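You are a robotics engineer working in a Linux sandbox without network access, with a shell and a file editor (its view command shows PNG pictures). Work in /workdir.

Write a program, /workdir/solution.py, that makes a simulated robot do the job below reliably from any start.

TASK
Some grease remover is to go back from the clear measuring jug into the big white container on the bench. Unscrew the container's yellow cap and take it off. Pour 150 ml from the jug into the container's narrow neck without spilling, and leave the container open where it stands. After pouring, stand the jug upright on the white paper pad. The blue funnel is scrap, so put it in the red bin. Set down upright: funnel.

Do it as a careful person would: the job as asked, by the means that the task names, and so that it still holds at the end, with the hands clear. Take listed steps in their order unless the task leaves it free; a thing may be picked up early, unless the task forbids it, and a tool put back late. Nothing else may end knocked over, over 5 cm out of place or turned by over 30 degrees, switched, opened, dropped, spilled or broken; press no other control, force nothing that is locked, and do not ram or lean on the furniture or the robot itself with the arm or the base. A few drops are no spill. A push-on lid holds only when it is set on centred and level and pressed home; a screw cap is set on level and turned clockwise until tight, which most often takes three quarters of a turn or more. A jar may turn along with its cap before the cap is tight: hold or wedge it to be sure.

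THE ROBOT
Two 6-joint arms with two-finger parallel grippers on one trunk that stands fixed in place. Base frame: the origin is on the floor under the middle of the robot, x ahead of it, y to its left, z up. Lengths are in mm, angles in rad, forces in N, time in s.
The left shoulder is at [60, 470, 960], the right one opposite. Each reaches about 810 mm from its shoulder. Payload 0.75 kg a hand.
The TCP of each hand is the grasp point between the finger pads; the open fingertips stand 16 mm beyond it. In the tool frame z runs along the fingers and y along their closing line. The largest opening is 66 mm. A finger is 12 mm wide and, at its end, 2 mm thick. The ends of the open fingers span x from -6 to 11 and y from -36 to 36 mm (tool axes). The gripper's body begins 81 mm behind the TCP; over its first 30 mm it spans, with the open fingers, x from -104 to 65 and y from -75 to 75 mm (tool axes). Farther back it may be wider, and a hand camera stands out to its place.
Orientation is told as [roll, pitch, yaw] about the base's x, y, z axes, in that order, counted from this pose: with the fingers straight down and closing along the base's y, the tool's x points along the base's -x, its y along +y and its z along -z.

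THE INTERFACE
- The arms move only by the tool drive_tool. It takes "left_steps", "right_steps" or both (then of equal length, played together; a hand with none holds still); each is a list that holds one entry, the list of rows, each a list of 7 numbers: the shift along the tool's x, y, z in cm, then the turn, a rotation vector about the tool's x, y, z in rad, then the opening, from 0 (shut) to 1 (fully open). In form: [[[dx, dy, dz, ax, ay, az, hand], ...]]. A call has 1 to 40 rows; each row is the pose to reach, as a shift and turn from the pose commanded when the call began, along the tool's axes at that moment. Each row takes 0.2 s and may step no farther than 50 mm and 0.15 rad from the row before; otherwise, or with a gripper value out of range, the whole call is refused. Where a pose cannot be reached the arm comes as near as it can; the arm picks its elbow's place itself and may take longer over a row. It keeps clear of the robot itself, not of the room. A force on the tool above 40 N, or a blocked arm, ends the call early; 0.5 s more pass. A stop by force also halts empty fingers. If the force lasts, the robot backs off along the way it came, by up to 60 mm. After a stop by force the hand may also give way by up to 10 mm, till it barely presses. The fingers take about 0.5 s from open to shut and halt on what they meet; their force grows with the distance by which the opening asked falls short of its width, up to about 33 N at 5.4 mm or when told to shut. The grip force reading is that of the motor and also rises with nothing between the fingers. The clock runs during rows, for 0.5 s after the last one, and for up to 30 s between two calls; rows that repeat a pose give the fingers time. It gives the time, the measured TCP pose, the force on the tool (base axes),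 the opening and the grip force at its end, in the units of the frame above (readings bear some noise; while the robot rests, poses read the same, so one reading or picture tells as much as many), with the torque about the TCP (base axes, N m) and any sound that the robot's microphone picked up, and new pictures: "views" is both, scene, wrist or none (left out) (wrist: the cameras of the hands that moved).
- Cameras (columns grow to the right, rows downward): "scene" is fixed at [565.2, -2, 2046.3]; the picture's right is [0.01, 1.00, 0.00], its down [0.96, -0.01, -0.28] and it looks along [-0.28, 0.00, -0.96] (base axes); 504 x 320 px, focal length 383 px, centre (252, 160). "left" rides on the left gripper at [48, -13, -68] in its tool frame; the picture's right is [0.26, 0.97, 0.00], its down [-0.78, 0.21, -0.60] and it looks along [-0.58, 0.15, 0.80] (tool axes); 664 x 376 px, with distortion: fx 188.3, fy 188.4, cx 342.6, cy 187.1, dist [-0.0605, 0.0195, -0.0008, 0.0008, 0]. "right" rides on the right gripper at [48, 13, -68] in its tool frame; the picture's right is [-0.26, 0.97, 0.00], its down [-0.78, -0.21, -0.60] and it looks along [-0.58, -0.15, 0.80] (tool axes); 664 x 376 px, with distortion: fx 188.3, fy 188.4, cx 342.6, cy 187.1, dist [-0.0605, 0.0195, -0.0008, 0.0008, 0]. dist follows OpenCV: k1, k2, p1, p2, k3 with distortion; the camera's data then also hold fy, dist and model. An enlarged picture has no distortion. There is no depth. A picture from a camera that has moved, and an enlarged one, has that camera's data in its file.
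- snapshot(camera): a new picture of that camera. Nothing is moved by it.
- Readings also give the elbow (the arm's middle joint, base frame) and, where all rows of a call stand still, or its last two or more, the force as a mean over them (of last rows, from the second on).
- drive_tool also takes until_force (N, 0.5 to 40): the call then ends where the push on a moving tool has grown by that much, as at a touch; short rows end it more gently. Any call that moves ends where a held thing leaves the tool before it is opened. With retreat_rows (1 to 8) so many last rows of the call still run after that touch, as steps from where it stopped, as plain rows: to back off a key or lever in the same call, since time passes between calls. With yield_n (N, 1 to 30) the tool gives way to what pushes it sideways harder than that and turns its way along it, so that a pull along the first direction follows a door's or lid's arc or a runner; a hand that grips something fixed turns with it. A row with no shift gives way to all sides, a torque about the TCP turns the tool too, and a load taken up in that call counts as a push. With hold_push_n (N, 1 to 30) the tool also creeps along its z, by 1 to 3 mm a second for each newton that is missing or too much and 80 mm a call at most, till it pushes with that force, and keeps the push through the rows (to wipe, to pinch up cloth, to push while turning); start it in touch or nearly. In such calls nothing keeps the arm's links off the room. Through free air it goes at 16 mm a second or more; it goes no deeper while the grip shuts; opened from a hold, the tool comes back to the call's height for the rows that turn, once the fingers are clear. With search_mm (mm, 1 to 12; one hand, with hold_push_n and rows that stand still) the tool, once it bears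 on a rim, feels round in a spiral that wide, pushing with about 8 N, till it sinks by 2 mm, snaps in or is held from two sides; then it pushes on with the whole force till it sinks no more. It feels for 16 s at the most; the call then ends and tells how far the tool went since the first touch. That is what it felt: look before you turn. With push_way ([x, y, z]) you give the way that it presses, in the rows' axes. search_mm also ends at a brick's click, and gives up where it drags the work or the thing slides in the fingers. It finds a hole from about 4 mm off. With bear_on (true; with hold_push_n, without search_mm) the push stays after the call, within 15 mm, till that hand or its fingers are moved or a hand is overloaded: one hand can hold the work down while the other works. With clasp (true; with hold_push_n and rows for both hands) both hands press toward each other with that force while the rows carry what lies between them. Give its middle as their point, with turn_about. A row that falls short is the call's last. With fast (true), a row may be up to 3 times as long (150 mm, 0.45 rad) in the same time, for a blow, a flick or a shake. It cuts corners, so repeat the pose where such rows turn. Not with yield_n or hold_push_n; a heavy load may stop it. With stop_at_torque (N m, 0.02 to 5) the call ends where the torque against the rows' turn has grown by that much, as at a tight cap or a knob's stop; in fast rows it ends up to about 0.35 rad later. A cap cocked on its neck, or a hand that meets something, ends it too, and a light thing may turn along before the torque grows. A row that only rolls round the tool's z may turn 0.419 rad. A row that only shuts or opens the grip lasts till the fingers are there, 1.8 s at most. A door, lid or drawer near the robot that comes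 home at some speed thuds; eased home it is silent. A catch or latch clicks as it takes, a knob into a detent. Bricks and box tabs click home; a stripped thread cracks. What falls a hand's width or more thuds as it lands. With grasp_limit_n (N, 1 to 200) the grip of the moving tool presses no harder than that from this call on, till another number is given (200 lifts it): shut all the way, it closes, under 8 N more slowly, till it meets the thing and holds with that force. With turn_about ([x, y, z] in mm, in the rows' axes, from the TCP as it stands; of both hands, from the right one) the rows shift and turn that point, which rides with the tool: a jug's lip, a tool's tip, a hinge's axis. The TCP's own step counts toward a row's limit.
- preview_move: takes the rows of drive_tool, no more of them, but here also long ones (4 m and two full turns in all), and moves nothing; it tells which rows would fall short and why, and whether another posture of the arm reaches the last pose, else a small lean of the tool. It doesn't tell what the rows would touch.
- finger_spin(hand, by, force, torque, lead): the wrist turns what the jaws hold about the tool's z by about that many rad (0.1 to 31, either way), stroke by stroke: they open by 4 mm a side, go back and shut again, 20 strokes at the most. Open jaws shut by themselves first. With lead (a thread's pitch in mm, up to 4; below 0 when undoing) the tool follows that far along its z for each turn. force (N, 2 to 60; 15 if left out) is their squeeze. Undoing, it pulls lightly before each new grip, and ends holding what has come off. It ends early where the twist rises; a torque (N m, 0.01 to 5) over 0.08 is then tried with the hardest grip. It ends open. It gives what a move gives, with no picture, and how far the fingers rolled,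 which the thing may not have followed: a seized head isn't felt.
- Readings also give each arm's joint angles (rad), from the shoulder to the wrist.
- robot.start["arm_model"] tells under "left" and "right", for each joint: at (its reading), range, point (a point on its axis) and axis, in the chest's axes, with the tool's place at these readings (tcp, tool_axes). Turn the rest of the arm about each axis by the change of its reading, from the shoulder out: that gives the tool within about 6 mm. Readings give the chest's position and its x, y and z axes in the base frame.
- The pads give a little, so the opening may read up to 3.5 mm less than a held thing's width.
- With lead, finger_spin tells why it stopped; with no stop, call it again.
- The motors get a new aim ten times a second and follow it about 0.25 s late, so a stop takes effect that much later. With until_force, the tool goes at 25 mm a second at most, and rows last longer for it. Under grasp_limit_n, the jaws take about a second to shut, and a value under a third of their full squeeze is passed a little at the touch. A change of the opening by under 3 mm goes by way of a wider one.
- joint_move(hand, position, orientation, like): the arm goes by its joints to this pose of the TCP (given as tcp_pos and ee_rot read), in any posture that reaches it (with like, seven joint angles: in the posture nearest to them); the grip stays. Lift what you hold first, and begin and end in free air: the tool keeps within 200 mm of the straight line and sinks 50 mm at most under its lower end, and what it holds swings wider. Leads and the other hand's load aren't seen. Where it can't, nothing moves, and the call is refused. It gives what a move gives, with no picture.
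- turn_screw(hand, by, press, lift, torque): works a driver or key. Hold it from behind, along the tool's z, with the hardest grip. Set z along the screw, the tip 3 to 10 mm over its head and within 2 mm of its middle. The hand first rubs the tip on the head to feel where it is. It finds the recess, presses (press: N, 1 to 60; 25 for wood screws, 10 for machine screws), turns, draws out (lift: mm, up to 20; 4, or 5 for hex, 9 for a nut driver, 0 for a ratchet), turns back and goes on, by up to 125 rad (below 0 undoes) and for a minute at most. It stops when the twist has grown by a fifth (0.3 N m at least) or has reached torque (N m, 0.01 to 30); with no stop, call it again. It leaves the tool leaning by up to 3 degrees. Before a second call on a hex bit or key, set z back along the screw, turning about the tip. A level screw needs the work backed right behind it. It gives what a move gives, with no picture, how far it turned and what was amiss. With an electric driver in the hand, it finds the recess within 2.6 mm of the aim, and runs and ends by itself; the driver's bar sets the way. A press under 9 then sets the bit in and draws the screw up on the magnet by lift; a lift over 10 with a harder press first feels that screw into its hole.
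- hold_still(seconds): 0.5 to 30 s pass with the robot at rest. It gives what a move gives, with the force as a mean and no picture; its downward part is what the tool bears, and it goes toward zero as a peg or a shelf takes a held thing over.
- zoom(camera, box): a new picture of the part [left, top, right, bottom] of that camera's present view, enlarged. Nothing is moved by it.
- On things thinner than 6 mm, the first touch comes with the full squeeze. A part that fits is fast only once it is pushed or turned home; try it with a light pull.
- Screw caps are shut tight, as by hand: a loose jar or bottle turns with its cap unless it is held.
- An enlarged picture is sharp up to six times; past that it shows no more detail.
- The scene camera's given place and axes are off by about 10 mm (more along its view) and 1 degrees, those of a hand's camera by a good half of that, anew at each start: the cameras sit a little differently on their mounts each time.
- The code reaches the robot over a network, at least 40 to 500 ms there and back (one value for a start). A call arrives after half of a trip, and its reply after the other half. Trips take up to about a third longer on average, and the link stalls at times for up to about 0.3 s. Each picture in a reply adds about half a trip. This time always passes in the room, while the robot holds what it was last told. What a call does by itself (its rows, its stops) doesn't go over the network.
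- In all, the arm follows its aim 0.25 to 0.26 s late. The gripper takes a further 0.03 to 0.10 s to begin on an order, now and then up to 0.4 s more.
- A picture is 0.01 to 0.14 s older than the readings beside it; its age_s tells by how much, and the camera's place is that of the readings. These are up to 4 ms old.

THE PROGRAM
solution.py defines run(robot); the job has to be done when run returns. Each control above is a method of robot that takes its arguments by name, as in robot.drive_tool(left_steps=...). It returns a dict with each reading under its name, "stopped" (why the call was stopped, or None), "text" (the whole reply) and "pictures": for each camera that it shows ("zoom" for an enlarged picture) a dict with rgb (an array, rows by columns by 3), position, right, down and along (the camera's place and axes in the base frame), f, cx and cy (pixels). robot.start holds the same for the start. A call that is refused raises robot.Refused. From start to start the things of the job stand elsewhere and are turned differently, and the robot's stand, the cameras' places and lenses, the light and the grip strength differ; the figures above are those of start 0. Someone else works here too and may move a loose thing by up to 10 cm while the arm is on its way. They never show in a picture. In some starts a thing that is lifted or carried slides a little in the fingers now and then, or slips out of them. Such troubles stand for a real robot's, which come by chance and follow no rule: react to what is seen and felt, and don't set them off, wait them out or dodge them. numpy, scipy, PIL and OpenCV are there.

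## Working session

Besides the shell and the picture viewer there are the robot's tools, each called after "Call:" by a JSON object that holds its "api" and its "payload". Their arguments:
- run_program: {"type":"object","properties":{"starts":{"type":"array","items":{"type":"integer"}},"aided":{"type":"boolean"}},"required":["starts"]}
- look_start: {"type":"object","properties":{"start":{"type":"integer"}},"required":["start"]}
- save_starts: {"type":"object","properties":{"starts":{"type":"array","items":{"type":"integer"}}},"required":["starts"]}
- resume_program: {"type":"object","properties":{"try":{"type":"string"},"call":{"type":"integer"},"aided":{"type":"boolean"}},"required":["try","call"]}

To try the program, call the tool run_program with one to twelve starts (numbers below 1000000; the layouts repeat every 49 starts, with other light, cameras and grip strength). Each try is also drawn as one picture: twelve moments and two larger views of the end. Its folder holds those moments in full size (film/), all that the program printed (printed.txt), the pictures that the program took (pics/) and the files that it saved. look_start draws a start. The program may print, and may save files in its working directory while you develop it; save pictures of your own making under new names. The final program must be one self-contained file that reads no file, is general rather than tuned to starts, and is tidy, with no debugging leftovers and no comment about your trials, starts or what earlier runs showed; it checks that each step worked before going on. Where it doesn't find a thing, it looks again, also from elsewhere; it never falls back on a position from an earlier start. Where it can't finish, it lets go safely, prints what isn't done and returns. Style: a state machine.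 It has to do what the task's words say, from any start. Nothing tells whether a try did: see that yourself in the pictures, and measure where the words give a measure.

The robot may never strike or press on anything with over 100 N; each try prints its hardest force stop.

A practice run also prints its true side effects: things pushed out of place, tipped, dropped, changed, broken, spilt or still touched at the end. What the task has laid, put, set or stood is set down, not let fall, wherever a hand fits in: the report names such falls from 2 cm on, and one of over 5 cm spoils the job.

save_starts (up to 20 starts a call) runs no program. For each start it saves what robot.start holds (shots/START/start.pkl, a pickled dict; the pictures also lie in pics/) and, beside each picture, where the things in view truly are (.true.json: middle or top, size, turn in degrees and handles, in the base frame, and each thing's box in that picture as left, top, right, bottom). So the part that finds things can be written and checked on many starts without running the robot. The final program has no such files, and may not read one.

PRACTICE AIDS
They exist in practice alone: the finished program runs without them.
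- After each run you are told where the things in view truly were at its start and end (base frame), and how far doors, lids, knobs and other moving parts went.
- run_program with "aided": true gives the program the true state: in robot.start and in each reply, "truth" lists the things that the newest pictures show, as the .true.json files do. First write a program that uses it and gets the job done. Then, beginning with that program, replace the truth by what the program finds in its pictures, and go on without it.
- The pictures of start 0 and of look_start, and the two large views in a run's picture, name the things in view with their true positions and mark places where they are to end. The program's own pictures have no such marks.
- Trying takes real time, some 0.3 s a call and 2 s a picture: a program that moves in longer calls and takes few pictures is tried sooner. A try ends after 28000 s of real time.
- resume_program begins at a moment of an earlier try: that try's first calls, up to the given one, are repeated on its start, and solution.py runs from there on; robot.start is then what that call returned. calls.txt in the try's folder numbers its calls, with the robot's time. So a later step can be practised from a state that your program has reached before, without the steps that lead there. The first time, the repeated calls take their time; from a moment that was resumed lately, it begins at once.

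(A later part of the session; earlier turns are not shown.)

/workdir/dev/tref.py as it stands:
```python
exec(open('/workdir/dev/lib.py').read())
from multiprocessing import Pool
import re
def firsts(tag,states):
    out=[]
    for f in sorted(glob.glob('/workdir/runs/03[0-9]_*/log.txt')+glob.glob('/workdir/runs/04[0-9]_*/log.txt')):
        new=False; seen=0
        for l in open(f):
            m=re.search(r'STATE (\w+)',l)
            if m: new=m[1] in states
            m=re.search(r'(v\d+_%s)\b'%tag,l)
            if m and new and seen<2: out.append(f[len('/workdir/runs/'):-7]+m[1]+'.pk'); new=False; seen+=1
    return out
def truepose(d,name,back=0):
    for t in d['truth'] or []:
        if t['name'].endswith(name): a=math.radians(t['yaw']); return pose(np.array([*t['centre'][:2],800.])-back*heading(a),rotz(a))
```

```bash
cd /workdir; cat src/e_room.py src/f_plan.py
```

```text
# ---------------------------------------------------------------- obstacles and routes

# Blocks stand on the bench: name, middle x and y, half sizes, corner radius and height, in the thing's frame.
BLOCKS = {
    "container": [("body", 0, 0, 92, 64, 34, 135), ("body", -45, 0, 47, 64, 34, 220), ("body", 0, 0, 26, 64, 3, 222),
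                  ("body", -22, 0, 54, 46, 25, 243), ("bar", 57, 0, 32, 12, 10, 243), ("neck", 0, 0, 24, 24, 24, 286)],
    "jug": [("jug", 0, 0, 59, 59, 59, 145), ("jug", -55, 0, 15, 15, 15, 145), ("handle", 78, 0, 22, 11, 3, 142)],
    "bin": [("bin", -71, 0, 3, 114, 0, 125), ("bin", 71, 0, 3, 114, 0, 125), ("bin", 0, 110, 73, 5, 0, 125),
            ("bin", 0, -114, 73, 5, 0, 76), ("gauge", 250, 10, 150, 60, 20, 230), ("conveyor", 270, 482, 300, 108, 0, 115)],
    "funnel": [("funnel", 0, 0, 58, 58, 58, 14), ("funnel", 0, 0, 42, 42, 42, 35), ("funnel", 0, 0, 26, 26, 26, 55),
               ("funnel", 66, 0, 12, 12, 12, 6), ("spout", 0, 0, 9, 9, 9, 125)],
    "pad": [("pad", 0, 0, 74, 53, 0, 9)],
    "cap": [("cap", 0, 0, 24, 24, 24, 26)],
}
FIXED = [("bench", 700, 0, 510, 1500, 0, 0), ("stand", -100, 0, 290, 800, 0, 35)] + [
    ("stand", 60, y, r, r, r, top) for y in (-470, 470) for r, top in ((100, 60), (68, 225))]


def balls(points, radius):
    return np.column_stack([points, np.full(len(points), float(radius))])


def hand_balls(opening):
    fingers = [balls(box(xs, (-33 * opening - r, 33 * opening + r), (z,)), r) for xs, z, r in (
        ((0, 8), 14, 2), ((-7, 10), 0, 4), ((-12, 0, 15), -20, 8), ((-16, 2, 20), -42, 12), ((-10, 12), -66, 12))]
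    return np.vstack(fingers + [balls(box((-23, 18), (-64, -32, 0, 32, 64), (-90,)), 14),
                                balls(box((53,), (-14, 14), (-76, -90)), 14),
                                balls(box((-60, -90), (-10, 10), (-122,)), 25),
                                balls(box((0,), (0,), (-130, -165, -200)), 40)])


LOAD_BALLS = {
    "jug": balls(np.vstack([ring(jug_wall(z) - 8, z, 14) for z in (8, 40, 72, 104, 136)] + [[[-62, 0, 138]]]), 8),
    "funnel": balls(np.vstack([ring(53.5, 4, 28), ring(32, 32, 10), [[73, 0, 4], [66, 7, 4], [66, -7, 4]]]), 4),
    "cap": balls(ring(13, 11, 6), 11),
}


class Load(NamedTuple):
    """A thing in a hand: its name, the tool's pose in the thing's frame, and how far it may tilt on the way."""
    name: str
    grip: np.ndarray
    tilt: float = math.pi


def short_of(value, wanted, scale):
    return float((np.maximum(wanted - np.asarray(value), 0) ** 2).sum()) / scale ** 2


def grows(gaps, rate, enough):
    """Do the gaps along a path grow at that rate from both of its ends, till they are wide enough?"""
    way = np.arange(len(gaps))[:, None] * rate - 3
    return np.all(gaps >= np.minimum(np.minimum(gaps[0] + way, gaps[-1] + way[::-1]), enough))


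class Room:
    """Where the things stand, how the arms are posed and what they hold."""

    def __init__(self):
        self.things = {}
        self.joints = {side: PARK for side in OTHER}
        self.loads = {side: None for side in OTHER}
        self.ml = 310.0  # what the jug is thought to hold
        self.headroom = 135.0
        self.whim = 0.0  # the random part of a plan's cost, by which a new attempt differs from one that failed

    def poses(self):
        """The poses of the things, those in the hands included."""
        held = {load.name: fk(side, self.joints[side]) @ inverse(load.grip) for side, load in self.loads.items() if load}
        return {**self.things, **held}

    def supposing(self, side=None, q=None, **things):
        """A copy with an arm posed otherwise, or with things put elsewhere or (None) taken away."""
        room = copy.copy(self)
        room.things = {name: T for name, T in {**self.things, **things}.items() if T is not None}
        room.joints, room.loads = {**self.joints, **({side: q} if side else {})}, dict(self.loads)
        return room

    def blocks(self, skip):
        far = max([570] + [T[0, 3] + 80 for T in self.things.values()])
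        rows = [(*block, 0.0) for block in FIXED + [("equipment", far + 400, 0, 400, 1500, 0, 105)]]
        for thing, T in self.things.items():
            rows += [(name, *carry(T, [x, y, 0])[:2], *size, yaw_of(T)) for name, x, y, *size in BLOCKS[thing]]
        return np.array([row[1:] for row in rows if row[0] not in skip]).T

    def distances(self, centres, skip=()):
        """From each point to each block."""
        x, y, half_x, half_y, r, top, yaw = self.blocks(skip).astype(np.float32)
        centres = centres.astype(np.float32)
        dx, dy = centres[..., :1] - x, centres[..., 1:2] - y
        a = np.abs(dx * np.cos(yaw) + dy * np.sin(yaw)) - (half_x - r)
        b = np.abs(dy * np.cos(yaw) - dx * np.sin(yaw)) - (half_y - r)
        flat = np.hypot(np.maximum(a, 0), np.maximum(b, 0)) + np.minimum(np.maximum(a, b), 0) - r
        high = centres[..., 2:] - (np.float32(BENCH) + top)
        return np.hypot(np.maximum(flat, 0), np.maximum(high, 0)) + np.minimum(np.maximum(flat, high), 0)

    def body(self, side, Q, opening, load):
        """The arm as balls (middles for each pose, radii): the hand, the forearm, the upper arm and the load."""
        elbow, wrist, T = chain(side, Q)

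        def in_hand(b):
            return b[:, :3] @ T[:, :3, :3].transpose(0, 2, 1) + T[:, None, :3, 3], b[:, 3]

        def link(a, b, shares):
            return a[:, None] + np.array(shares)[:, None] * (b - a)[:, None], np.full(len(shares), 36.0)

        held = LOAD_BALLS[load.name] if load else np.zeros((0, 4))
        held = np.column_stack([carry(inverse(load.grip), held[:, :3]), held[:, 3]]) if load else held
        return (in_hand(hand_balls(opening)), link(wrist, elbow, (0.15, 0.3, 0.45, 0.6, 0.8, 1.0)),
                link(elbow, SHOULDER[side], (0.2, 0.4, 0.6)), in_hand(held))

    def gaps(self, side, Q, opening=1.0, load=None, skip=(), load_skip=()):
        """For each pose the clearances to each block, to the other arm and to the arm's own links."""
        def joined(*parts):
            return np.concatenate([p[0] for p in parts], 1), np.concatenate([p[1] for p in parts])

        def between(a, b):
            d = np.linalg.norm(a[0][:, :, None].astype(np.float32) - b[0][:, None].astype(np.float32), axis=-1)
            return (d - a[1][:, None] - b[1]).min((1, 2))[:, None]

        hand, fore, upper, held = self.body(side, Q, opening, load)
        arm = joined(hand, fore)
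        other = joined(*self.body(OTHER[side], self.joints[OTHER[side]], 1.0, self.loads[OTHER[side]]))
        front = joined((hand[0][:, :-3], hand[1][:-3]), held)
        columns = [(self.distances(arm[0], skip) - arm[1][:, None]).min(1),
                   between(joined(arm, held), other) - 15, between(front, joined(fore, upper)) + 10]
        if load:
            columns.append((self.distances(held[0], load_skip) - held[1][:, None]).min(1))
        return np.hstack(columns)

    def cost(self, side, Q, opening=1.0, load=None, skip=(), load_skip=(), precise=True):
        """How awkward a joint path is: near things or joint limits, with the elbow or the wrist too straight."""
        if Q is None:
            return math.inf
        bend = Q[:, 2].min() - CRANK - (0.2 if load and load.name == "jug" else 0)
        jump = np.abs(np.diff(Q, axis=0)).max(initial=0)
        if bend < 0.65 or jump > 1.0 or outreach(Q) < 45:
            return math.inf
        gap = self.gaps(side, Q, opening, load, skip, load_skip).min(0)
        if gap.min() < 0:
            return math.inf
        return (short_of(gap, 25, 14) + short_of(gap, 8, 3) + short_of(bend, 1.1, 0.12) + short_of(-jump, -0.3, 0.3)
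                + short_of(np.minimum(Q - Q_LO, Q_HI - Q).min(), 0.3, 0.12) + short_of(outreach(Q), 100, 30)
                + short_of(np.abs(Q[:, 4]).min(), 0.4, 0.2) * precise + 0.15 * np.abs(Q[:, [3, 5]]).mean()
                + RANDOM.uniform(0, self.whim))

    def route(self, side, goal, opening=1.0):
        """A joint path to the goal that keeps well off everything, high over the bench and a load upright enough."""
        start, load = self.joints[side], self.loads[side]
        A, B = fk(side, start), fk(side, goal)
        least_bend = min(start[2], goal[2], CRANK + 1.3) - 0.02
        least_outreach = min(outreach(np.array([start, goal])), 90) - 5
        found = []
        for attempt in range(900):
            corners = [start]
            for t in ([], [RANDOM.uniform()], [RANDOM.uniform(0, 0.3), RANDOM.uniform(0.7, 1)])[attempt and 1 + attempt % 2]:
                via = backed(shifted(blend(A, B, t), RANDOM.normal(0, 45, 3) + UP * RANDOM.uniform(0, 220)), RANDOM.uniform(0, 80))
                near = start + t * (goal - start)
                Q = trace(side, [via], near)
                if Q is None or (not load and attempt % 3 == 0):
                    Q = [np.clip(near + RANDOM.normal(0, 0.25, 6) + [0, -0.35, 0.1, 0, 0, 0], Q_LO + 0.1, Q_HI - 0.1)]
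                corners.append(Q[0])
            Q = resampled(side, np.array(corners + [goal]), 25, 0.15)
            if Q[:, 2].min() < least_bend or outreach(Q) < least_outreach or (found and len(Q) >= len(found[-1])):
                continue
            T = chain(side, Q)[2]
            if load and np.min((T @ inverse(load.grip))[:, 2, 2]) < math.cos(load.tilt):
                continue
            hand, _, _, held = self.body(side, Q, opening, load)
            height = np.hstack([centres[..., 2] - radii for centres, radii in (hand, held)]).min(1, keepdims=True) - BENCH
            if (grows(height, 10 if attempt < 600 else 2, self.headroom)
                    and grows(self.gaps(side, Q, opening, load), 3, 35 if attempt < 600 else 15)):
                found.append(Q)
            if found and (attempt == 0 or attempt > 120):
                break
        if not found:
            raise Setback(f"no free way for the {side} arm")
        return found[-1]


# ---------------------------------------------------------------- choosing grasps and places

BAR = np.array([77.0, 0.0, 192.0])
CAP_GRIP = 16.0
BAR_OPENING, HANDLE_OPENING, BOW_OPENING, SPOUT_OPENING = 0.8, 0.5, 0.8, 0.6
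JUG_SAG = math.radians(9)
JUG_CARRY_TILT = math.radians(33)
JUG_SHOW_TILT = math.radians(24)
JUG_FAR_LOOK, JUG_NEAR_LOOK = tool([78, -118, 215], math.pi / 2, 0.95), tool([98, -70, 122], math.pi / 2, 0.58)
LIP_PLACE = np.array([-3.0, 0.0, 31.0])


class Plan(NamedTuple):
    """A grasp or a place: the tool's pose in the thing's frame and the joint path that leads to it."""
    cost: float
    side: str
    grip: np.ndarray
    path: np.ndarray
    extra: object = None


def ranked(plans):
    return sorted((plan for plan in plans if plan.cost < math.inf), key=lambda plan: plan.cost)


def best(plans, what):
    plans = ranked(plans)
    if not plans:
        raise Setback(f"no way to {what}")
    return plans[0]


def bearing(side, p):
    return math.atan2(p[1] - SHOULDER[side][1], p[0] - SHOULDER[side][0])


def holds(room, side):
    """Grasps on the container's handle."""
    C = room.things["container"]
    for aside, dip in itertools.product(np.radians(np.arange(-84, 85, 12)), np.radians([20, 30, 42])):
        grip = tool(BAR, math.pi + aside, dip)
        for Q in traces(side, line(backed(C @ grip, 90), C @ grip)):
            yield Plan(room.cost(side, Q, BAR_OPENING, skip=("bar",)) + 0.5 * aside ** 2 + 2 * dip ** 2, side, grip, Q)


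def stroke_poses(T, axis, stroke):
    return [swung(T, axis, UP * a) for a in np.linspace(0, stroke, math.ceil(abs(stroke) / 0.15) + 1)]


def hovering(T):
    return shifted(backed(T, 40), UP * 10)


def cap_path(T, axis, stroke):
    """A stroke in the air and back, one with the cap, and the lift."""
    air, arc = stroke_poses(hovering(T), axis, stroke), stroke_poses(T, axis, stroke)
    return (line(backed(T, 80), air[0])[:-1] + air + air[-2:0:-1] + line(air[0], T)[:-1] + arc[:-1]
            + line(arc[-1], shifted(backed(arc[-1], 15), UP * 35)))


def strokes(room, side):
    """Grasps on the cap, each with the angle by which the hand can take it round."""
    C = room.things["container"]
    cap = carry(C, UP * (CAP_SEAT + CAP_GRIP))
    for stroke, aside, dip in itertools.product((1.3, 0.95, 0.7), np.radians([-40, -20, 0, 20, 40]), np.radians([27, 33, 39, 45])):
        T = tool(cap, bearing(side, cap) + aside - stroke / 2, dip)
        for Q in traces(side, cap_path(T, cap, stroke)):
            cost = room.cost(side, Q, skip=("neck",), precise=False) + 2.5 / stroke + 6 * (0.8 - dip) ** 2
            yield Plan(cost, side, inverse(C) @ T, Q, stroke)


def plan_opening(room):
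    """Which hand holds the container and how, and how the other one turns the cap."""
    pairs = []
    for holder, turner in OTHER.items():
        turns = ranked(strokes(room.supposing(holder, PARK), turner))[:16]
        for hold in ranked(holds(room.supposing(turner, PARK), holder))[:5]:
            held = room.supposing(holder, hold.path[-1])
            pairs += [hold._replace(extra=plan, cost=hold.cost + plan.cost + held.cost(turner, plan.path, skip=("neck",), precise=False))
                      for plan in turns]
    return best(pairs, "hold the container and turn its cap")


def cap_places(room, side, bare):
    """Places for the cap in the hand, on bare bench among the other things; bare(points) tells where that is."""
    load = room.loads[side]
    xy = np.array([T[:2, 3] for T in room.things.values()])
    spots = box(np.arange(xy[:, 0].min() + 15, min(xy[:, 0].max(), 540), 25), np.arange(-400, 420, 25), (BENCH,))
    free = room.distances(spots + UP * 2, ("bench",)).min(1)
    good = (free > 42) & bare(spots) & (np.abs(spots[:, 1] - SHOULDER[side][1]) < 420)
    dip = max(-math.asin(load.grip[2, 2]), math.radians(47))
    for p, gap in sorted(zip(spots[good], free[good]), key=lambda a: -a[1])[:80]:
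        for aside in (-1.2, -0.6, 0, 0.6, 1.2):
            T = tool(p, bearing(side, p) + aside, dip)
            low = (carry(T @ inverse(load.grip), LOAD_BALLS["cap"][:, :3])[:, 2] - 11).min()
            T = shifted(T, UP * (BENCH - low))
            Q = trace(side, line(shifted(T, UP * 70), T), room.joints[side])
            cost = room.cost(side, Q, load=load, skip=("bench",), load_skip=("bench",)) + short_of(gap, 100, 30) + abs(p[1]) / 400
            yield Plan(cost, side, inverse(pose(p)) @ T, Q, p)


def waiting_places(room, side):
    """Poses in which a hand holds its load level, off to its own side, where it hides nothing from above."""
    load = room.loads[side]
    for x, yaw in itertools.product((320, 400, 480), np.radians(np.arange(0, 360, 20))):
        for Q in traces(side, [pose([x, 1.2 * SHOULDER[side][1], 1120], rotz(yaw) @ load.grip[:3, :3])]):
            yield Plan(room.cost(side, Q, 0.5, load, precise=False) + np.abs(Q[0] - room.joints[side]).max(), side, load.grip, Q)


def sagged(grip):
    """The grip on the jug once its weight has bent the fingers."""
    return swung(grip, grip[:3, 3], grip[:3, 2] * JUG_SAG)


def pour_step(mouth, azimuth, tilt, onset):
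    """The jug's pose on its way to the neck: the lip comes in and down as the tilt nears the onset of the flow."""
    early = max(0.0, onset - math.radians(3) - tilt)
    return pour_pose(mouth + rotz(azimuth) @ (LIP_PLACE + early * np.array([-95, 0, 60])), azimuth, tilt)


def pour_tilts(ml):
    """The tilts at which the flow sets in and at which the wanted amount has left."""
    return brim_tilt(ml - 30), brim_tilt(ml - AMOUNT - 55)


def lookouts(room, side, target, eyes):
    """Poses in which a hand's camera has the target in view; eyes are its places, each with a cost."""
    for (eye, cost), aside in itertools.product(eyes, (0, 0.25 if side == "left" else -0.25)):
        T = gaze(side, eye, target, aside)
        for Q in traces(side, [T]):
            yield Plan(room.cost(side, Q, precise=False) + cost + 3 * abs(aside), side, T, Q)


def neck_lookouts(room, mouth, azimuth):
    """The left camera sees the neck and the tilted jug from the side."""
    eyes = [(mouth + distance * heading(azimuth - math.pi / 2 + oblique) + UP * 50, (oblique / 0.3) ** 2 + (290 - distance) / 60)
            for oblique in np.radians([0, 12, 24]) for distance in (290, 250)]
    return lookouts(room, "left", mouth - 55 * heading(azimuth) + UP * 35, eyes)


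def bin_lookouts(room):
    """The right camera sees into the bin over its low front."""
    B = room.things["bin"]
    eyes = [(carry(B, [x, y, z]), (x / 60) ** 2 + (y + 380) / 60 + (300 - z) / 60)
            for x in (0, -40, -80, -120) for y in (-380, -320) for z in (300, 250)]
    return lookouts(room, "right", carry(B, UP * 110), eyes)


def pours(room, load, near):
    """Directions in which to pour, each with its lookout."""
    mouth = carry(room.things["container"], UP * MOUTH_HEIGHT)
    onset, last = pour_tilts(room.ml)
    for azimuth in np.radians(np.arange(110, 211, 10)):
        poses = [pour_step(mouth, azimuth, tilt, onset) @ load.grip for tilt in np.linspace(JUG_SHOW_TILT, last, 8)]
        Q = trace("right", [shifted(poses[0], UP * 20)] + poses, near)
        cost = room.supposing("left", PARK).cost("right", Q, HANDLE_OPENING, load, load_skip=("neck",))
        if cost < math.inf:
            for lookout in ranked(neck_lookouts(room.supposing("right", Q[0]), mouth, azimuth))[:1]:
                cost += lookout.cost + short_of(-np.abs(Q[0] - near).max(), -1.8, 0.3)
                yield Plan(cost, "right", load.grip, Q, (azimuth, lookout.path[0]))


def jug_places(room, load, near):
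    """Ways to stand the jug in the hand on the pad and to draw the hand away."""
    centre = carry(room.things["pad"], UP * PAD_TOP)
    for yaw in np.radians(np.arange(-170, 61, 10)):
        J = pose(centre, rotz(yaw))
        T = J @ load.grip
        Q = trace("right", line(shifted(T, UP * 70), T), near)
        cost = room.cost("right", Q, 0.15, load, load_skip=("bench", "pad", "equipment"))
        if cost < math.inf:
            away = trace("right", line(T, backed(T, 70)), Q[-1])
            cost += room.cost("right", away, HANDLE_OPENING) + short_of(-np.abs(Q[0] - near).max(), -1.5, 0.3)
            yield Plan(cost, "right", load.grip, Q, J)


def handle_grasps(room):
    """Grasps on the jug's handle from the side on which the scale is."""
    J = room.things["jug"]
    for dip in np.radians([10, 18, 26]):
        grip = tool([98, 6, 92], math.pi / 2, dip)
        for Q in traces("right", line(J @ JUG_FAR_LOOK, J @ JUG_NEAR_LOOK, backed(J @ grip, 45), J @ grip)):
            lift = trace("right", line(J @ grip, shifted(J @ sagged(grip), UP * 60)), Q[-1])
            cost = room.cost("right", Q, HANDLE_OPENING, skip=("handle",), precise=False) + short_of(abs(Q[-1, 4]), 0.4, 0.2)
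            cost += room.supposing(jug=None).cost("right", lift, 0.15, Load("jug", grip), load_skip=("bench", "pad", "stand"))
            yield Plan(cost, "right", grip, Q)


def jug_jobs(room):
    """Grasps on the jug, judged with the pour and the place on the pad that follow."""
    empty = room.supposing(jug=None)
    for grasp in ranked(handle_grasps(room)):
        load = Load("jug", sagged(grasp.grip))
        for pour in ranked(pours(empty, load, grasp.path[-1]))[:1]:
            for place in ranked(jug_places(empty, load, pour.path[0]))[:1]:
                yield grasp._replace(cost=grasp.cost + pour.cost + place.cost, extra=pour)


def overlooking(grip, distance):
    """The hand, turned as for that grip, with its camera so far from the jug and aimed at it."""
    R = grip[:3, :3]
    return pose([40, 0, 100] - R @ (LENS["right"] + distance * unit([-0.25, -0.1, 1])), R)


def jug_turns(room):
    """Ways to swivel the standing jug by the top of its handle, to where the handle is easy to take."""
    J = room.things["jug"]
    empty = room.supposing(jug=None)
    for yaw in np.radians(np.arange(-110, 1, 22)):
        after = min((plan.cost for plan in handle_grasps(room.supposing(jug=pose(J[:3, 3], rotz(yaw))))), default=math.inf)
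        by = (yaw - yaw_of(J)) % (2 * math.pi)
        for angle, lean, roll in itertools.product((by, by - 2 * math.pi), np.radians([-25, 0, 25]), (0, math.pi)):
            if after < math.inf and 0.3 < abs(angle) < 4.2:
                grip = pose([90, 0, 131], roty(lean) @ R_DOWN @ rotz(roll))
                arc = stroke_poses(J @ grip, J[:3, 3], angle)
                way_in = line(J @ overlooking(grip, 230), J @ overlooking(grip, 175), backed(arc[0], 45), arc[0])
                for Q in traces("right", way_in[:-1] + arc[:-1] + line(arc[-1], backed(arc[-1], 60))):
                    cost = empty.cost("right", Q, BOW_OPENING) + 2 * after + 0.5 * abs(angle) + 3 * lean ** 2
                    yield Plan(cost, "right", grip, Q, angle)


def funnel_places(room, load, near=None):
    """Ways to lower the funnel in the hand into the bin. It may lean on the way in, which eases the reach."""
    B = room.things["bin"]
    for y, yaw, lean in itertools.product((0, 20, 36), np.radians(np.arange(-100, -19, 10)), (0.1, 0.35)):
        F = pose(carry(B, [0, y, BIN_FLOOR]), rotz(yaw - math.atan2(load.grip[1, 2], load.grip[0, 2])))
        T = F @ load.grip
        poses = [shifted(swung(F, F[:3, 3], -np.cross(UP, heading(yaw)) * lean * t), UP * (150 + 60 * lean) * t)
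                 for t in np.linspace(1, 0, 7)]
        for Q in traces("left", [P @ load.grip for P in poses]):
            cost = room.cost("left", Q, 0.3, load, load_skip=("bench",), precise=False) + lean + y / 100
            if cost < math.inf:
                away = trace("left", line(T, shifted(backed(T, 30), UP * 20)), Q[-1])
                cost += room.cost("left", away, 0.4, precise=False) + (0 if near is None else 0.3 * np.abs(Q[0] - near).max())
                yield Plan(cost, "left", load.grip, Q, poses)


def funnel_jobs(room):
    """Grasps on the funnel's spout, judged with the place in the bin. The tab has to end along the bin."""
    F = room.things["funnel"]
    empty = room.supposing(funnel=None)
    for (dip, roll), height in itertools.product(np.radians([(62, 0), (52, 0), (50, 180), (42, 180), (35, 180)]), (108, 117)):
        grasps = []
        for aside in np.radians(np.arange(0, 360, 15)):
            grip = tool([0, 0, height], aside, dip) @ pose([0, 0, 0], rotz(roll))
            for Q in traces("left", line(backed(F @ grip, 80), F @ grip)):
                cost = room.cost("left", Q, SPOUT_OPENING, skip=("spout",)) + (height - 108) / 4
                grasps.append(Plan(cost, "left", grip, Q, aside))
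        for low, high in ((-0.1, 0.4), (0.4, 0.9), (-0.6, -0.1)):
            for grasp in ranked(plan for plan in grasps if low <= wrap(2 * plan.extra) / 2 < high)[:1]:
                for place in ranked(funnel_places(empty, Load("funnel", grasp.grip), grasp.path[-1]))[:1]:
                    yield grasp._replace(cost=grasp.cost + place.cost, extra=place)
```

```bash
cd /workdir; cat src/g_arm.py src/i_pour.py; cat dev/harness.py dev/tfun.py dev/lg.sh
```

```text
# ---------------------------------------------------------------- driving the arms

PLAY = np.array([0.005, 0.011, 0.008, 0.006, 0.006, 0.006])
BRISK, TURNING, STEADY, GENTLE = (25, 0.11), (20, 0.08), (20, 0.06), (10, 0.04)  # mm and rad a row


class Link:
    """The robot's controls; keeps the newest readings and the arms' joint angles in the room."""

    def __init__(self, robot, room):
        self.robot, self.room, self.readings = robot, room, {}
        self.take(robot.start)

    def take(self, reply):
        self.readings.update(reply)
        for side in OTHER:
            self.room.joints[side] = np.delete(np.array(self.readings[side + "_joint angles"], float), 2)
        return reply

    def call(self, control, **arguments):
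        try:
            return self.take(getattr(self.robot, control)(**arguments))
        except self.robot.Refused as refusal:
            raise Setback(f"{control} was refused: {refusal}") from refusal

    def tool_pose(self, side):
        R = Rotation.from_euler("xyz", self.readings[side + "_ee_rot"]).as_matrix() @ R_DOWN
        return pose(self.readings[side + "_tcp_pos"], R)


class Arm:
    """One soft arm. Its aim leads the wanted joint angles by their sag and by the play that friction causes."""

    def __init__(self, link, side):
        self.link, self.room, self.side = link, link.room, side
        self.opening = 1.0
        self.rebase()

    def rebase(self):
        self.command, self.exact = self.link.tool_pose(self.side), False
        self.aim = self.goal = self.q
        self.sag, self.slack = np.zeros(6), np.zeros(6)

    def synchronise(self):
        """A move by the joints makes the commanded pose known exactly, which rows that pass a straight wrist need."""
        T, self.exact = fk(self.side, self.aim), True
        self.link.call("joint_move", hand=self.side, position=T[:3, 3].tolist(), like=np.insert(self.aim, 2, 0).tolist(),
                       orientation=Rotation.from_matrix(T[:3, :3] @ R_DOWN).as_euler("xyz").tolist())
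        self.command = T

    @property
    def q(self):
        return self.room.joints[self.side]

    @property
    def pose(self):
        return fk(self.side, self.q)

    @property
    def width(self):
        return self.link.readings[self.side + "_width"]

    @property
    def load(self):
        return self.room.loads[self.side]

    @load.setter
    def load(self, load):
        self.room.loads[self.side] = load

    def drive(self, aims):
        for first in range(0, len(aims), 30):
            chunk = aims[first:first + 30]
            poses = chain(self.side, chunk)[2]
            rows = [[*D[:3, 3] / 10, *rotvec(D[:3, :3]), self.opening] for D in inverse(self.command) @ poses]
            reply = self.link.call("drive_tool", **{self.side + "_steps": [np.array(rows).tolist()]})
            self.command, self.aim = poses[-1], chunk[-1]
            self.exact &= "out of reach" not in reply["text"]
            if reply["stopped"] or apart(self.pose, self.command) > 75 or twist(self.pose, self.command) > 0.22:
                self.rebase()
                raise Setback(f"the {self.side} arm did not get through: {reply['stopped'] or 'it fell short'}")

    def follow(self, path, pace=BRISK, free=True):
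        """Follows a joint path. free: the arm now rests in free air, so that what it lags by is its sag."""
        play = PLAY * ([1, 1.5, 1.2, 1, 1, 1] if self.load and self.load.name == "jug" else 1)
        if free:
            lag = self.aim - self.q - play * self.slack
            if abs(self.q[4]) < 0.2:  # the two rolls of a straight wrist share one axis
                lag[[3, 5]] = lag[[3, 5]].mean()
            self.sag, self.goal = np.clip(lag, -0.07, 0.07), self.q
        Q = resampled(self.side, np.vstack([self.goal, path]), *pace)
        aims = [self.aim]
        for step, q in zip(np.diff(Q, axis=0), Q[1:]):
            self.slack = np.clip(self.slack + 1.5 * step / play, -1, 1)
            aims.append(np.clip(q + self.sag + play * self.slack, Q_LO + 0.01, Q_HI - 0.01))
        self.goal = Q[-1]
        self.drive(resampled(self.side, np.array(aims), *pace)[1:])

    def path(self, poses):
        """The joint path through the poses, unless one is out of reach or the wrist would have to swing over."""
        Q = trace(self.side, poses, self.goal)
        if Q is not None:
            ends = np.vstack([self.goal, Q])
            corners, middles = (chain(self.side, rows)[2][:, :3, 3] for rows in (ends, (ends[1:] + ends[:-1]) / 2))
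            if np.linalg.norm(middles - (corners[1:] + corners[:-1]) / 2, axis=1).max() < 15:
                return Q
        raise Setback(f"the {self.side} arm can't reach that far")

    def move(self, *corners, pace=STEADY, free=True):
        self.follow(self.path(line(self.pose if free else fk(self.side, self.goal), *corners)[1:]), pace, free)

    def settle(self, T):
        """Goes to T. The wrist alone, which sticks least, takes out what is left across the fingers' direction."""
        for k in range(3):
            miss = carry(inverse(self.pose), T[:3, 3])
            if abs(miss[2]) < 3.5 and np.linalg.norm(miss) < 8 and (k or twist(self.pose, T) < 0.04):
                break
            self.move(T)
        for _ in range(2):
            across = np.cross(self.pose[:3, 2], T[:3, 3] - self.pose[:3, 3])
            if np.linalg.norm(across) > 2.5:
                self.move(swung(self.pose, backed(self.pose, HAND)[:3, 3], across / HAND), pace=GENTLE)

    def travel(self, goal, opening=None):
        """Goes round everything to the joint angles; an empty hand takes the opening on the way.

        An arm that is stopped goes back a little, and later routes run higher.
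        """
        if not self.exact:
            self.synchronise()
        path = self.room.route(self.side, goal, self.width / 66 if opening is None else max(opening, self.width / 66))
        self.opening = self.opening if opening is None else opening
        try:
            self.follow(path, STEADY if self.load else BRISK)
        except Setback:
            self.room.headroom += 40
            reached = np.abs(path - self.q).max(1).argmin()
            self.follow(path[:reached + 1][::-1][:4], GENTLE)
            raise

    def grip(self, opening):
        self.opening = opening
        self.drive(np.array([self.aim] * 3))

    def lower(self, T, press=3.0):
        """Goes down toward T and on, till the arm falls behind and pushes because its load rests on something.

        Then it eases off, so that its aim lies only press mm too deep.
        """
        def lag_and_push(height, free):
            self.move(shifted(T, UP * height), pace=GENTLE, free=free)
            return np.array([self.pose[2, 3] - T[2, 3] - height, self.link.readings[self.side + "_ft_force"][2]])

        lag_and_push(40, True)
        idle = lag_and_push(30, True)
        for height in range(26, -36, -4):
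            lag, push = lag_and_push(height, False) - idle
            if lag > 8 or (lag > 1.5 and push > 5):
                lag_and_push(height + lag - press, False)
                return
        raise Setback("nothing bears the load")


# ---------------------------------------------------------------- pouring

HEADS, FLOWS = (54, 70), (3.0, 7.0)  # ml above the lip and ml a second, at the end of the pour and before


class Pour:
    """A pour that the left camera steers. Poses are given in the frame in which the neck stands upright at mouth."""

    def __init__(self, eyes, arm, looker, azimuth, ml):
        self.eyes, self.arm, self.looker, self.azimuth, self.ml = eyes, arm, looker, azimuth, ml
        self.mouth = carry(eyes.room.things["container"], UP * MOUTH_HEIGHT)
        self.onset = pour_tilts(ml)[0]
        self.grip = arm.load.grip
        self.frame = self.see_container()
        eye = carry(looker.pose, LENS["left"])
        askew = np.cross(unit(self.mouth + UP * 12 - eye), unit(carry(self.frame, self.mouth) - eye))
        if np.linalg.norm(askew) > 0.045:
            looker.move(swung(looker.pose, eye, askew))
            self.frame = self.see_container()
        self.see_neck(7.0, 0.025)

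    @property
    def jug(self):
        return self.arm.pose @ inverse(self.grip)

    @property
    def clock(self):
        return self.eyes.link.readings["clock"]

    def see_container(self):
        """A first frame, from the container's top. Most of the error is a turn at the wrist, so the fit turns about it."""
        C = self.eyes.room.things["container"]
        view = self.eyes.zoom("left", self.mouth, 110)
        pivot = carry(inverse(C), backed(self.looker.pose, HAND)[:3, 3])
        score, x = best_fit(view, shape_model("container's top", C, pivot), np.zeros(7), [13, 13, 7, 0.05, 0.05, 0.045, 0], 300,
                            (16, 10, 6, 3, 2), self.eyes.covers("left", view, "container"))
        if score < 0.3:
            raise Setback("the container is not where it was")
        seen = moved(C, x, pivot)
        return pose(carry(seen, UP * MOUTH_HEIGHT), turn(np.cross(UP, seen[:3, 2]))) @ pose(-self.mouth)

    def see_neck(self, reach=3.0, sway=0.0):
        """Sets the frame right by the neck, whose rim also shows what is upright."""
        N = self.frame @ pose(self.mouth)
        view = self.eyes.zoom("left", N[:3, 3], 45)
        score, x = best_fit(view, neck_model(N), np.zeros(6), [reach] * 3 + [sway, sway, 0], round(3 * reach), (16, 10, 6, 4, 3, 2))
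        self.frame = moved(N, x, np.zeros(3)) @ pose(-self.mouth)
        if score < 0.6 or tilt_of(self.frame) > 0.16:
            raise Setback("the neck is not where it was")

    def see_jug(self, reach=4.0):
        """Measures how the jug lies in the hand; gives what it holds."""
        guess = self.frame @ self.jug
        for reach in (reach, 20.0):
            view = self.eyes.zoom("left", carry(guess, [-25, 0, 65]), 70 + 1.5 * reach)
            score, x = best_fit(view, jug_model(guess, view.p, self.frame[:3, 2]), [0] * 6 + [self.ml],
                                [reach] * 3 + [reach / 180] * 3 + [30], round(reach ** 2 / 6),
                                (40, 24, 16, 10, 10, 6, 6, 4, 3, 2)[(reach < 5) + (reach < 10):], self.eyes.covers("left", view, "jug"))
            if score > 0.5:
                self.grip = inverse(inverse(self.frame) @ moved(guess, x, JUG_MIDDLE)) @ self.arm.pose
                return x[6]
        raise Setback("the jug does not show in the hand")

    def aim(self, tilt):
        return pour_step(self.mouth, self.azimuth, tilt, self.onset)

    def miss(self):
        """From the lip to where it should be at this tilt."""
        return carry(self.aim(tilt_of(self.jug)), JUG_LIP) - carry(self.jug, JUG_LIP)

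    def tilt_to(self, tilt):
        """Tilts with the whole arm."""
        now = tilt_of(self.jug)
        steps = np.linspace(now, tilt, math.ceil(abs(tilt - now) / 0.12) + 1)[1:] if tilt != now else [tilt]
        self.arm.move(*(self.aim(step) @ self.grip for step in steps), pace=GENTLE)

    def nod_to(self, tilt):
        """Tilts about the lip with the wrist alone, which moves finely; with the whole arm if that won't do."""
        J, T = self.jug, self.arm.pose
        wrist = backed(T, HAND)[:3, 3]
        lever = carry(J, JUG_LIP) - wrist
        rates = np.vstack([np.cross(np.eye(3), lever).T, 500 * unit(np.cross(UP, J[:3, 2]))])
        vector = np.linalg.lstsq(rates, [*self.miss(), 500 * (tilt - tilt_of(J))], rcond=None)[0]
        if abs(self.miss() @ unit(lever)) > 4 or abs(swung(J, wrist, vector)[2, 1]) > 0.08:
            self.tilt_to(tilt)
        else:
            self.arm.move(swung(T, wrist, vector), pace=GENTLE)

    def measure(self):
        """What the jug holds, seen at a slight tilt where the reading is steady."""
        readings = []
        for _ in range(7):
            self.tilt_to(JUG_SHOW_TILT)
            readings.append(self.see_jug(6.0))
            if len(readings) >= 3 and np.ptp(readings[-3:]) < 8:
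                break
        expected, self.ml = self.ml, float(np.median(readings[-3:]))
        if abs(self.ml - expected) > 45:
            self.ml = (self.ml + expected) / 2
            raise Setback("the level is not what it should be")

    def approach(self):
        """Brings the lip over the neck, at a tilt just short of the flow."""
        ready = brim_tilt(self.ml + 45)
        for tilt in np.linspace(JUG_SHOW_TILT, ready, 5)[1:]:
            self.tilt_to(tilt)
            self.see_jug(6.0)
        self.see_neck()
        for k in range(8):
            self.see_jug()
            if np.linalg.norm(self.miss() * [1, 1, 0.6]) < 3.5 + 0.5 * k:
                return
            self.nod_to(ready)
        raise Setback("the lip does not come to rest over the neck")

    def run_down_to(self, wanted):
        """Keeps a thin stream going till the jug holds what is wanted. The head is what lies above the lip."""
        boost, history = 0.0, [(self.clock, self.ml)]
        for _ in range(150):
            tilt = tilt_of(self.jug)
            head, pace = (np.interp(self.ml - wanted, [8, 45], ends) for ends in (HEADS, FLOWS))
            astray = np.linalg.norm(self.miss()[:2]) > 8
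            self.nod_to(tilt - 0.04 if astray else np.clip(brim_tilt(self.ml - head - boost), tilt - 0.03, tilt + 0.02))
            seen = self.see_jug()
            fastest = np.interp(self.ml - brim_volume(tilt_of(self.jug)), [0, 40, 60, 80], [0.5, 3, 10, 20])
            self.ml = float(np.clip(seen, self.ml - fastest * (self.clock - history[-1][0]), self.ml + 4))
            history.append((self.clock, self.ml))
            flow = -np.polyfit(*np.array(history[-4:]).T, 1)[0]
            if self.ml - 0.8 * max(flow, 0) <= wanted:
                return
            if len(history) > 6 and not astray:
                boost = np.clip(boost + np.clip(pace + 1 - flow, -3, 0.8 * max(0, pace - flow)), -25, 30)
        raise Setback("the liquid does not run as it should")

    def dispense(self, wanted):
        """Pours; then, whatever happens, stops the stream, lets the last drop fall and takes the jug back from the neck."""
        try:
            self.approach()
            self.run_down_to(wanted)
        finally:
            self.nod_to(tilt_of(self.jug) - 0.07)
            self.arm.grip(0.0)
            self.tilt_to(JUG_SHOW_TILT)


# ================================================================ development harness
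import pickle as _pk, os as _os, glob as _gl, time as _tm, sys as _sys, traceback as _tb
np.set_printoptions(suppress=True, linewidth=200, precision=2)
_LOG = open("log.txt", "w", buffering=1); _J = [None]; _N = [0]; _CALLS = [0]; _LAST = [None]
def _log(*a):
    t = _J[0].link.readings["clock"] if _J[0] else 0
    print("%6.1f #%d" % (t, _CALLS[0]), *a, file=_LOG)
def _d(T): return "(%.0f %.0f %.0f y%.0f t%.1f)" % (*T[:3, 3], math.degrees(yaw_of(T)), math.degrees(tilt_of(T)))
def _wrap(cls, name, after):
    f = getattr(cls, name)
    def g(self, *a, **k):
        r = f(self, *a, **k); after(self, r, *a, **k); return r
    setattr(cls, name, g)
def _truth(*names):
    ts = _J[0].link.readings.get("truth") or []
    return " ".join("%s=%s y%s t%s" % (t["name"].split()[-1], t.get("centre", t.get("top")), t.get("yaw"), t.get("tilt")) for t in ts if t["name"].split()[-1] in names)
_TN = {"funnel's cone": "funnel", "bin's front": "bin", "open container": "container", "container's end": "container", "cap": "lid"}
_take = Link.take
def _tk(self, reply):
    if reply is not self.robot.start: _CALLS[0] += 1
    if reply.get("stopped"): _log("STOP", reply["stopped"])
    if "reach" in reply.get("text", "") and reply is not self.robot.start: _log("TEXT", [l for l in reply["text"].split("\n") if "reach" in l])
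    for k in reply:
        if "sound" in k and reply[k]: _log("SOUND", reply[k])
    return _take(self, reply)
Link.take = _tk
_view = Eyes.view
def _vw(self, camera, picture):
    v = _view(self, camera, picture)
    if picture is not self.lenses[camera]:
        v.raw = dict(picture=picture, T=pose(v.p, v.R), gains=self.gains[camera], camera=camera, truth=self.link.readings.get("truth"),
                     joints=dict(self.room.joints), widths={s: self.link.readings[s + "_width"] for s in OTHER})
        _LAST[0] = v
    return v
Eyes.view = _vw
_fit = fit; _BEST = {}
def fit(view, model, x0, spread, reaches, start=None, covers=()):
    r = _fit(view, model, x0, spread, reaches, start, covers)
    if reaches[-1] == 2 and r[0] >= getattr(view, "top", (-1,))[0]: view.top = (r[0], model, r[1], covers)
    return r
def _keep(tag, **more):
    v = _LAST[0]
    if v is None or not hasattr(v, "top"): return ""
    score, (points, curves, _), x, covers = v.top; im = v.raw["picture"]["rgb"][:, :, ::-1].copy(); uv = v.project(points(x))
    for o in covers: cv2.polylines(im, [np.clip(o, -3000, 3000).astype(np.int32)], True, (0, 128, 255), 1)
    for (n, k, sg, *cov), col in zip(curves(uv, 2), [(0,255,0),(0,255,255),(255,0,255),(255,255,0),(0,0,255),(255,128,0),(255,255,255),(0,128,255)] * 2):
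        if not len(sg): continue
        seg, t, _ = probes(uv, sg, 6); c = uv[seg[:, 0]] * (1 - t) + uv[seg[:, 1]] * t
        for o in cov: c = c[~within(c, o)]
        for p in c:
            if np.abs(p).max() < 3000: cv2.circle(im, tuple(((p - .5) * 16).astype(int)), 14, col, -1, cv2.LINE_AA, 4)
    if v.R[2, 1] > 0.2 and v.raw["camera"] != "scene": im = cv2.rotate(im, cv2.ROTATE_180)
    name = "v%03d_%s" % (_CALLS[0], tag.replace(" ", "").replace("'", "")); cv2.imwrite(name + ".jpg", im, [1, 88])
    raw = dict(v.raw, covers=covers, **more); raw["picture"] = dict(raw["picture"], rgb=cv2.imencode(".png", raw["picture"]["rgb"])[1])
    _pk.dump(raw, open(name + ".pk", "wb")); return name
_wrap(Eyes, "examine", lambda s, r, cam, name, guess, yaws=None: _log("examine", cam, name, _d(guess), "->", "%.2f" % r[0], _d(r[1]), _keep(name, guess=guess), _truth(_TN.get(name, name))))
_wrap(Eyes, "refine", lambda s, r, side, name, guess, pivot, *a: _log("refine", side, name, "%.2f" % r[0], "d", carry(r[1], pivot) - carry(guess, pivot), _d(r[1]), _keep("r" + name, guess=guess), _truth(_TN.get(name, name))))
_wrap(Eyes, "gauge", lambda s, r, guess, *a: _log("gauge %.2f ml %.1f" % (r[0], r[2]), "d", carry(r[1], JUG_MIDDLE) - carry(guess, JUG_MIDDLE), _d(r[1]), _keep("gauge", guess=guess), _truth("jug")))
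def _al(s, tag):
    G = fk(s.side, s.goal); _log(tag, s.side, s.pose[:3, 3].round(0), "err", (s.pose[:3, 3] - G[:3, 3]).round(1), "%.1fdeg" % math.degrees(np.linalg.norm(rotvec(s.pose[:3, :3] @ G[:3, :3].T))),
        "w %.1f" % s.width, "F", s.link.readings[s.side + "_ft_force"], "bend %.2f" % (s.q[2] - CRANK))
_wrap(Arm, "follow", lambda s, r, *a, **k: _al(s, "  mv"))
_wrap(Arm, "grip", lambda s, r, *a, **k: _al(s, "  grip"))
def _neck(f):
    def g(s, *a):
        try: f(s, *a)
        finally: _log("neck %.2f" % _LAST[0].top[0], carry(s.frame, s.mouth) - s.mouth, np.degrees(s.frame[:2, 2]), _keep("neck", mouth=s.mouth, frame=s.frame), _truth("container"))
    return g
Pour.see_neck = _neck(Pour.see_neck)
def _top(f):
    def g(s):
        F = np.eye(4)
        try: F = f(s); return F
        finally: _log("top %.2f" % _LAST[0].top[0], carry(F, s.mouth) - s.mouth, np.degrees(F[:2, 2]), _keep("top", guess=s.eyes.room.things["container"]))
    return g
Pour.see_container = _top(Pour.see_container)
def _jug(f):
    def g(s, *a):
        r = -1; guess = s.frame @ s.jug
        try: r = f(s, *a); return r
        finally: _log("JUG %.2f ml %.1f (%.1f) tilt %.2f head %.0f roll %.1f lip" % (_LAST[0].top[0], r, s.ml, math.degrees(tilt_of(s.jug)), s.ml - brim_volume(tilt_of(s.jug)), math.degrees(s.jug[2, 1])),
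                      ((carry(s.jug, JUG_LIP) - s.mouth) @ rotz(s.azimuth)).round(1), _keep("jug", guess=guess, frame=s.frame, ml=s.ml), _truth("jug"))
    return g
Pour.see_jug = _jug(Pour.see_jug)
_choose = Job.choose
def _ch(s):
    s.done |= set(SKIP); return _choose(s)
Job.choose = _ch
_best = best
def best(plans, what):
    p = _best(plans, what); _log("plan", what, p.side, "%.1f" % p.cost); return p

def run(robot):
    key = "%.1f_%s" % (robot.start["clock"], robot.start["right_tcp_pos"])
    state, job = "survey", None
    if robot.start["clock"] > 0:
        for f in sorted(_gl.glob("/workdir/runs/*/state_*.pkl"), reverse=True):
            with open(f, "rb") as h:
                t, p = _pk.load(h).split("_")
                if abs(float(t) - robot.start["clock"]) < 0.35 and np.abs(np.array(eval(p)) - robot.start["right_tcp_pos"]).max() < 3:
                    state, _CALLS[0], job = _load(h, robot); _J[0] = job; job.link.take(robot.start); _log("RESUMED", f); break
        assert job, "no saved state for " + key
    job = _J[0] = job or Job(robot); t0 = _tm.time(); setbacks = 0
    for _ in range(150):
        _log("STATE", state, "cpu %.0f real %.0f" % (_tm.process_time(), _tm.time() - t0))
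        _save(job, state)
        if state == "end" or state in STOP_AT: break
        try:
            state = getattr(job, state)()
        except Setback as trouble:
            _log("SETBACK", trouble); print("#%d %s:" % (_CALLS[0], state), end=" "); setbacks += 1
            if setbacks > MAX_SETBACKS: print(trouble); break
            state = job.recover(trouble)
    job.report(); print("ml", job.full, job.room.ml, "real %.0f" % (_tm.time() - t0))
class _P(_pk.Pickler):
    def persistent_id(self, o):
        if o is _J[0].link.robot: return "robot"
        if isinstance(o, type) and o.__name__ in globals() and globals()[o.__name__] is o and o.__module__ == Job.__module__: return o.__name__
def _save(job, state):
    r = job.link.readings
    with open("state_%03d_%s.pkl" % (_CALLS[0], state), "wb") as h:
        _pk.dump("%.1f_%s" % (r["clock"], r["right_tcp_pos"]), h); r.pop("pictures", None); _P(h, 2).dump((state, _CALLS[0], job))
def _load(h, robot):
    class U(_pk.Unpickler):
        def persistent_load(self, i): return robot if i == "robot" else globals()[i]
    return U(h).load()
exec(open('/workdir/dev/tref.py').read())
SP=("spout", "blue", np.vstack([ring(8.3, 67, 12), ring(6.2, 100, 12)]), "solid", 0.3)
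TAB=SHAPES['funnel'].parts[1]
SHAPES['a']=Shape(CONE); SHAPES['b']=Shape(CONE,SP,TAB[:4]+(0.15,))
SHAPES['c']=Shape(CONE,SP,TAB[:4]+(0.15,),("mouth","faint",ring(57.5,0),"loop",0.3))
SHAPES['d']=Shape(("cone","edge")+CONE[2:],("spout","edge")+SP[2:],("tab","edge")+TAB[2:4]+(0.15,))
def items():
    out=[]
    for f in sorted(glob.glob('/workdir/runs/03[456]_*/log.txt')):
        n=0;b=None; run=f[len('/workdir/runs/'):-7]
        for l in open(f):
            m=re.search(r'(v\d+_rbinsfront)',l)
            if m: b=run+m[1]+'.pk'
            m=re.search(r'(v\d+_rfunnelscone)',l)
            if m:
                if n==0 or ('036_start19' in run and n<5): out.append((b,run+m[1]+'.pk'))
                n+=1
    return out
VARS=eval(sys.argv[1])
def go(it):
    vb,db=PK(it[0]); v,d=PK(it[1]); tb=[t for t in d['truth'] if t['name'].endswith('bin') and 'top' in t]; tf=[t for t in d['truth'] if t['name']=='funnel']
    if not tb or not tf: return it[1][:17],'no truth'
    B=pose([*tb[0]['top'][:2],800],rotz(math.radians(tb[0]['yaw'])))
    sc,x=best_fit(vb,shape_model("bin's front",db['guess'],UP*70),np.zeros(7),[3]*3+[.005]*3+[0],6,(16,10,6,4,3,2),db['covers']); frame=moved(db['guess'],x,UP*70)@inverse(B)
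    out=[]
    for name,sway,tries,reaches in VARS:
        sc,x=best_fit(v,shape_model(name,d['guess'],UP*100),np.zeros(7),[15]*3+[sway]*3+[0],tries,reaches,d['covers']); S=inverse(frame)@moved(d['guess'],x,UP*100)
        out.append('%.2f %-14s t%3d'%(sc,(carry(S,[10,0,62.5])-tf[0]['centre']).round().astype(int),D(tilt_of(S))-tf[0]['tilt']))
        cv2.imwrite('/tmp/f_%s_%s.png'%(it[1][:17].replace('/','_'),name),overlay(v,d,shape_model(name,d['guess'],UP*100),x,d['covers']))
    return '%-17s'%it[1][:16],'t%2d'%tf[0]['tilt'],*out
if __name__=='__main__':
    for r in Pool(2).map(go,items()): print(*r,sep=' | ')
#!/bin/bash
# lg.sh RUN from_call [to_call] [grep -v pattern]
r=$(ls -d /workdir/runs/$1* | head -1)
awk -v a=${2:-0} -v b=${3:-9999} '{n=substr($2,2)+0; if(n>=a&&n<=b) print}' $r/log.txt | grep -v -E "${4:-^$}" | sed -E 's/ +/ /g; s/\[ /[/g; s/v[0-9]{3}_[a-z]+ //; s/\.0\b//g' | cut -c1-170
```

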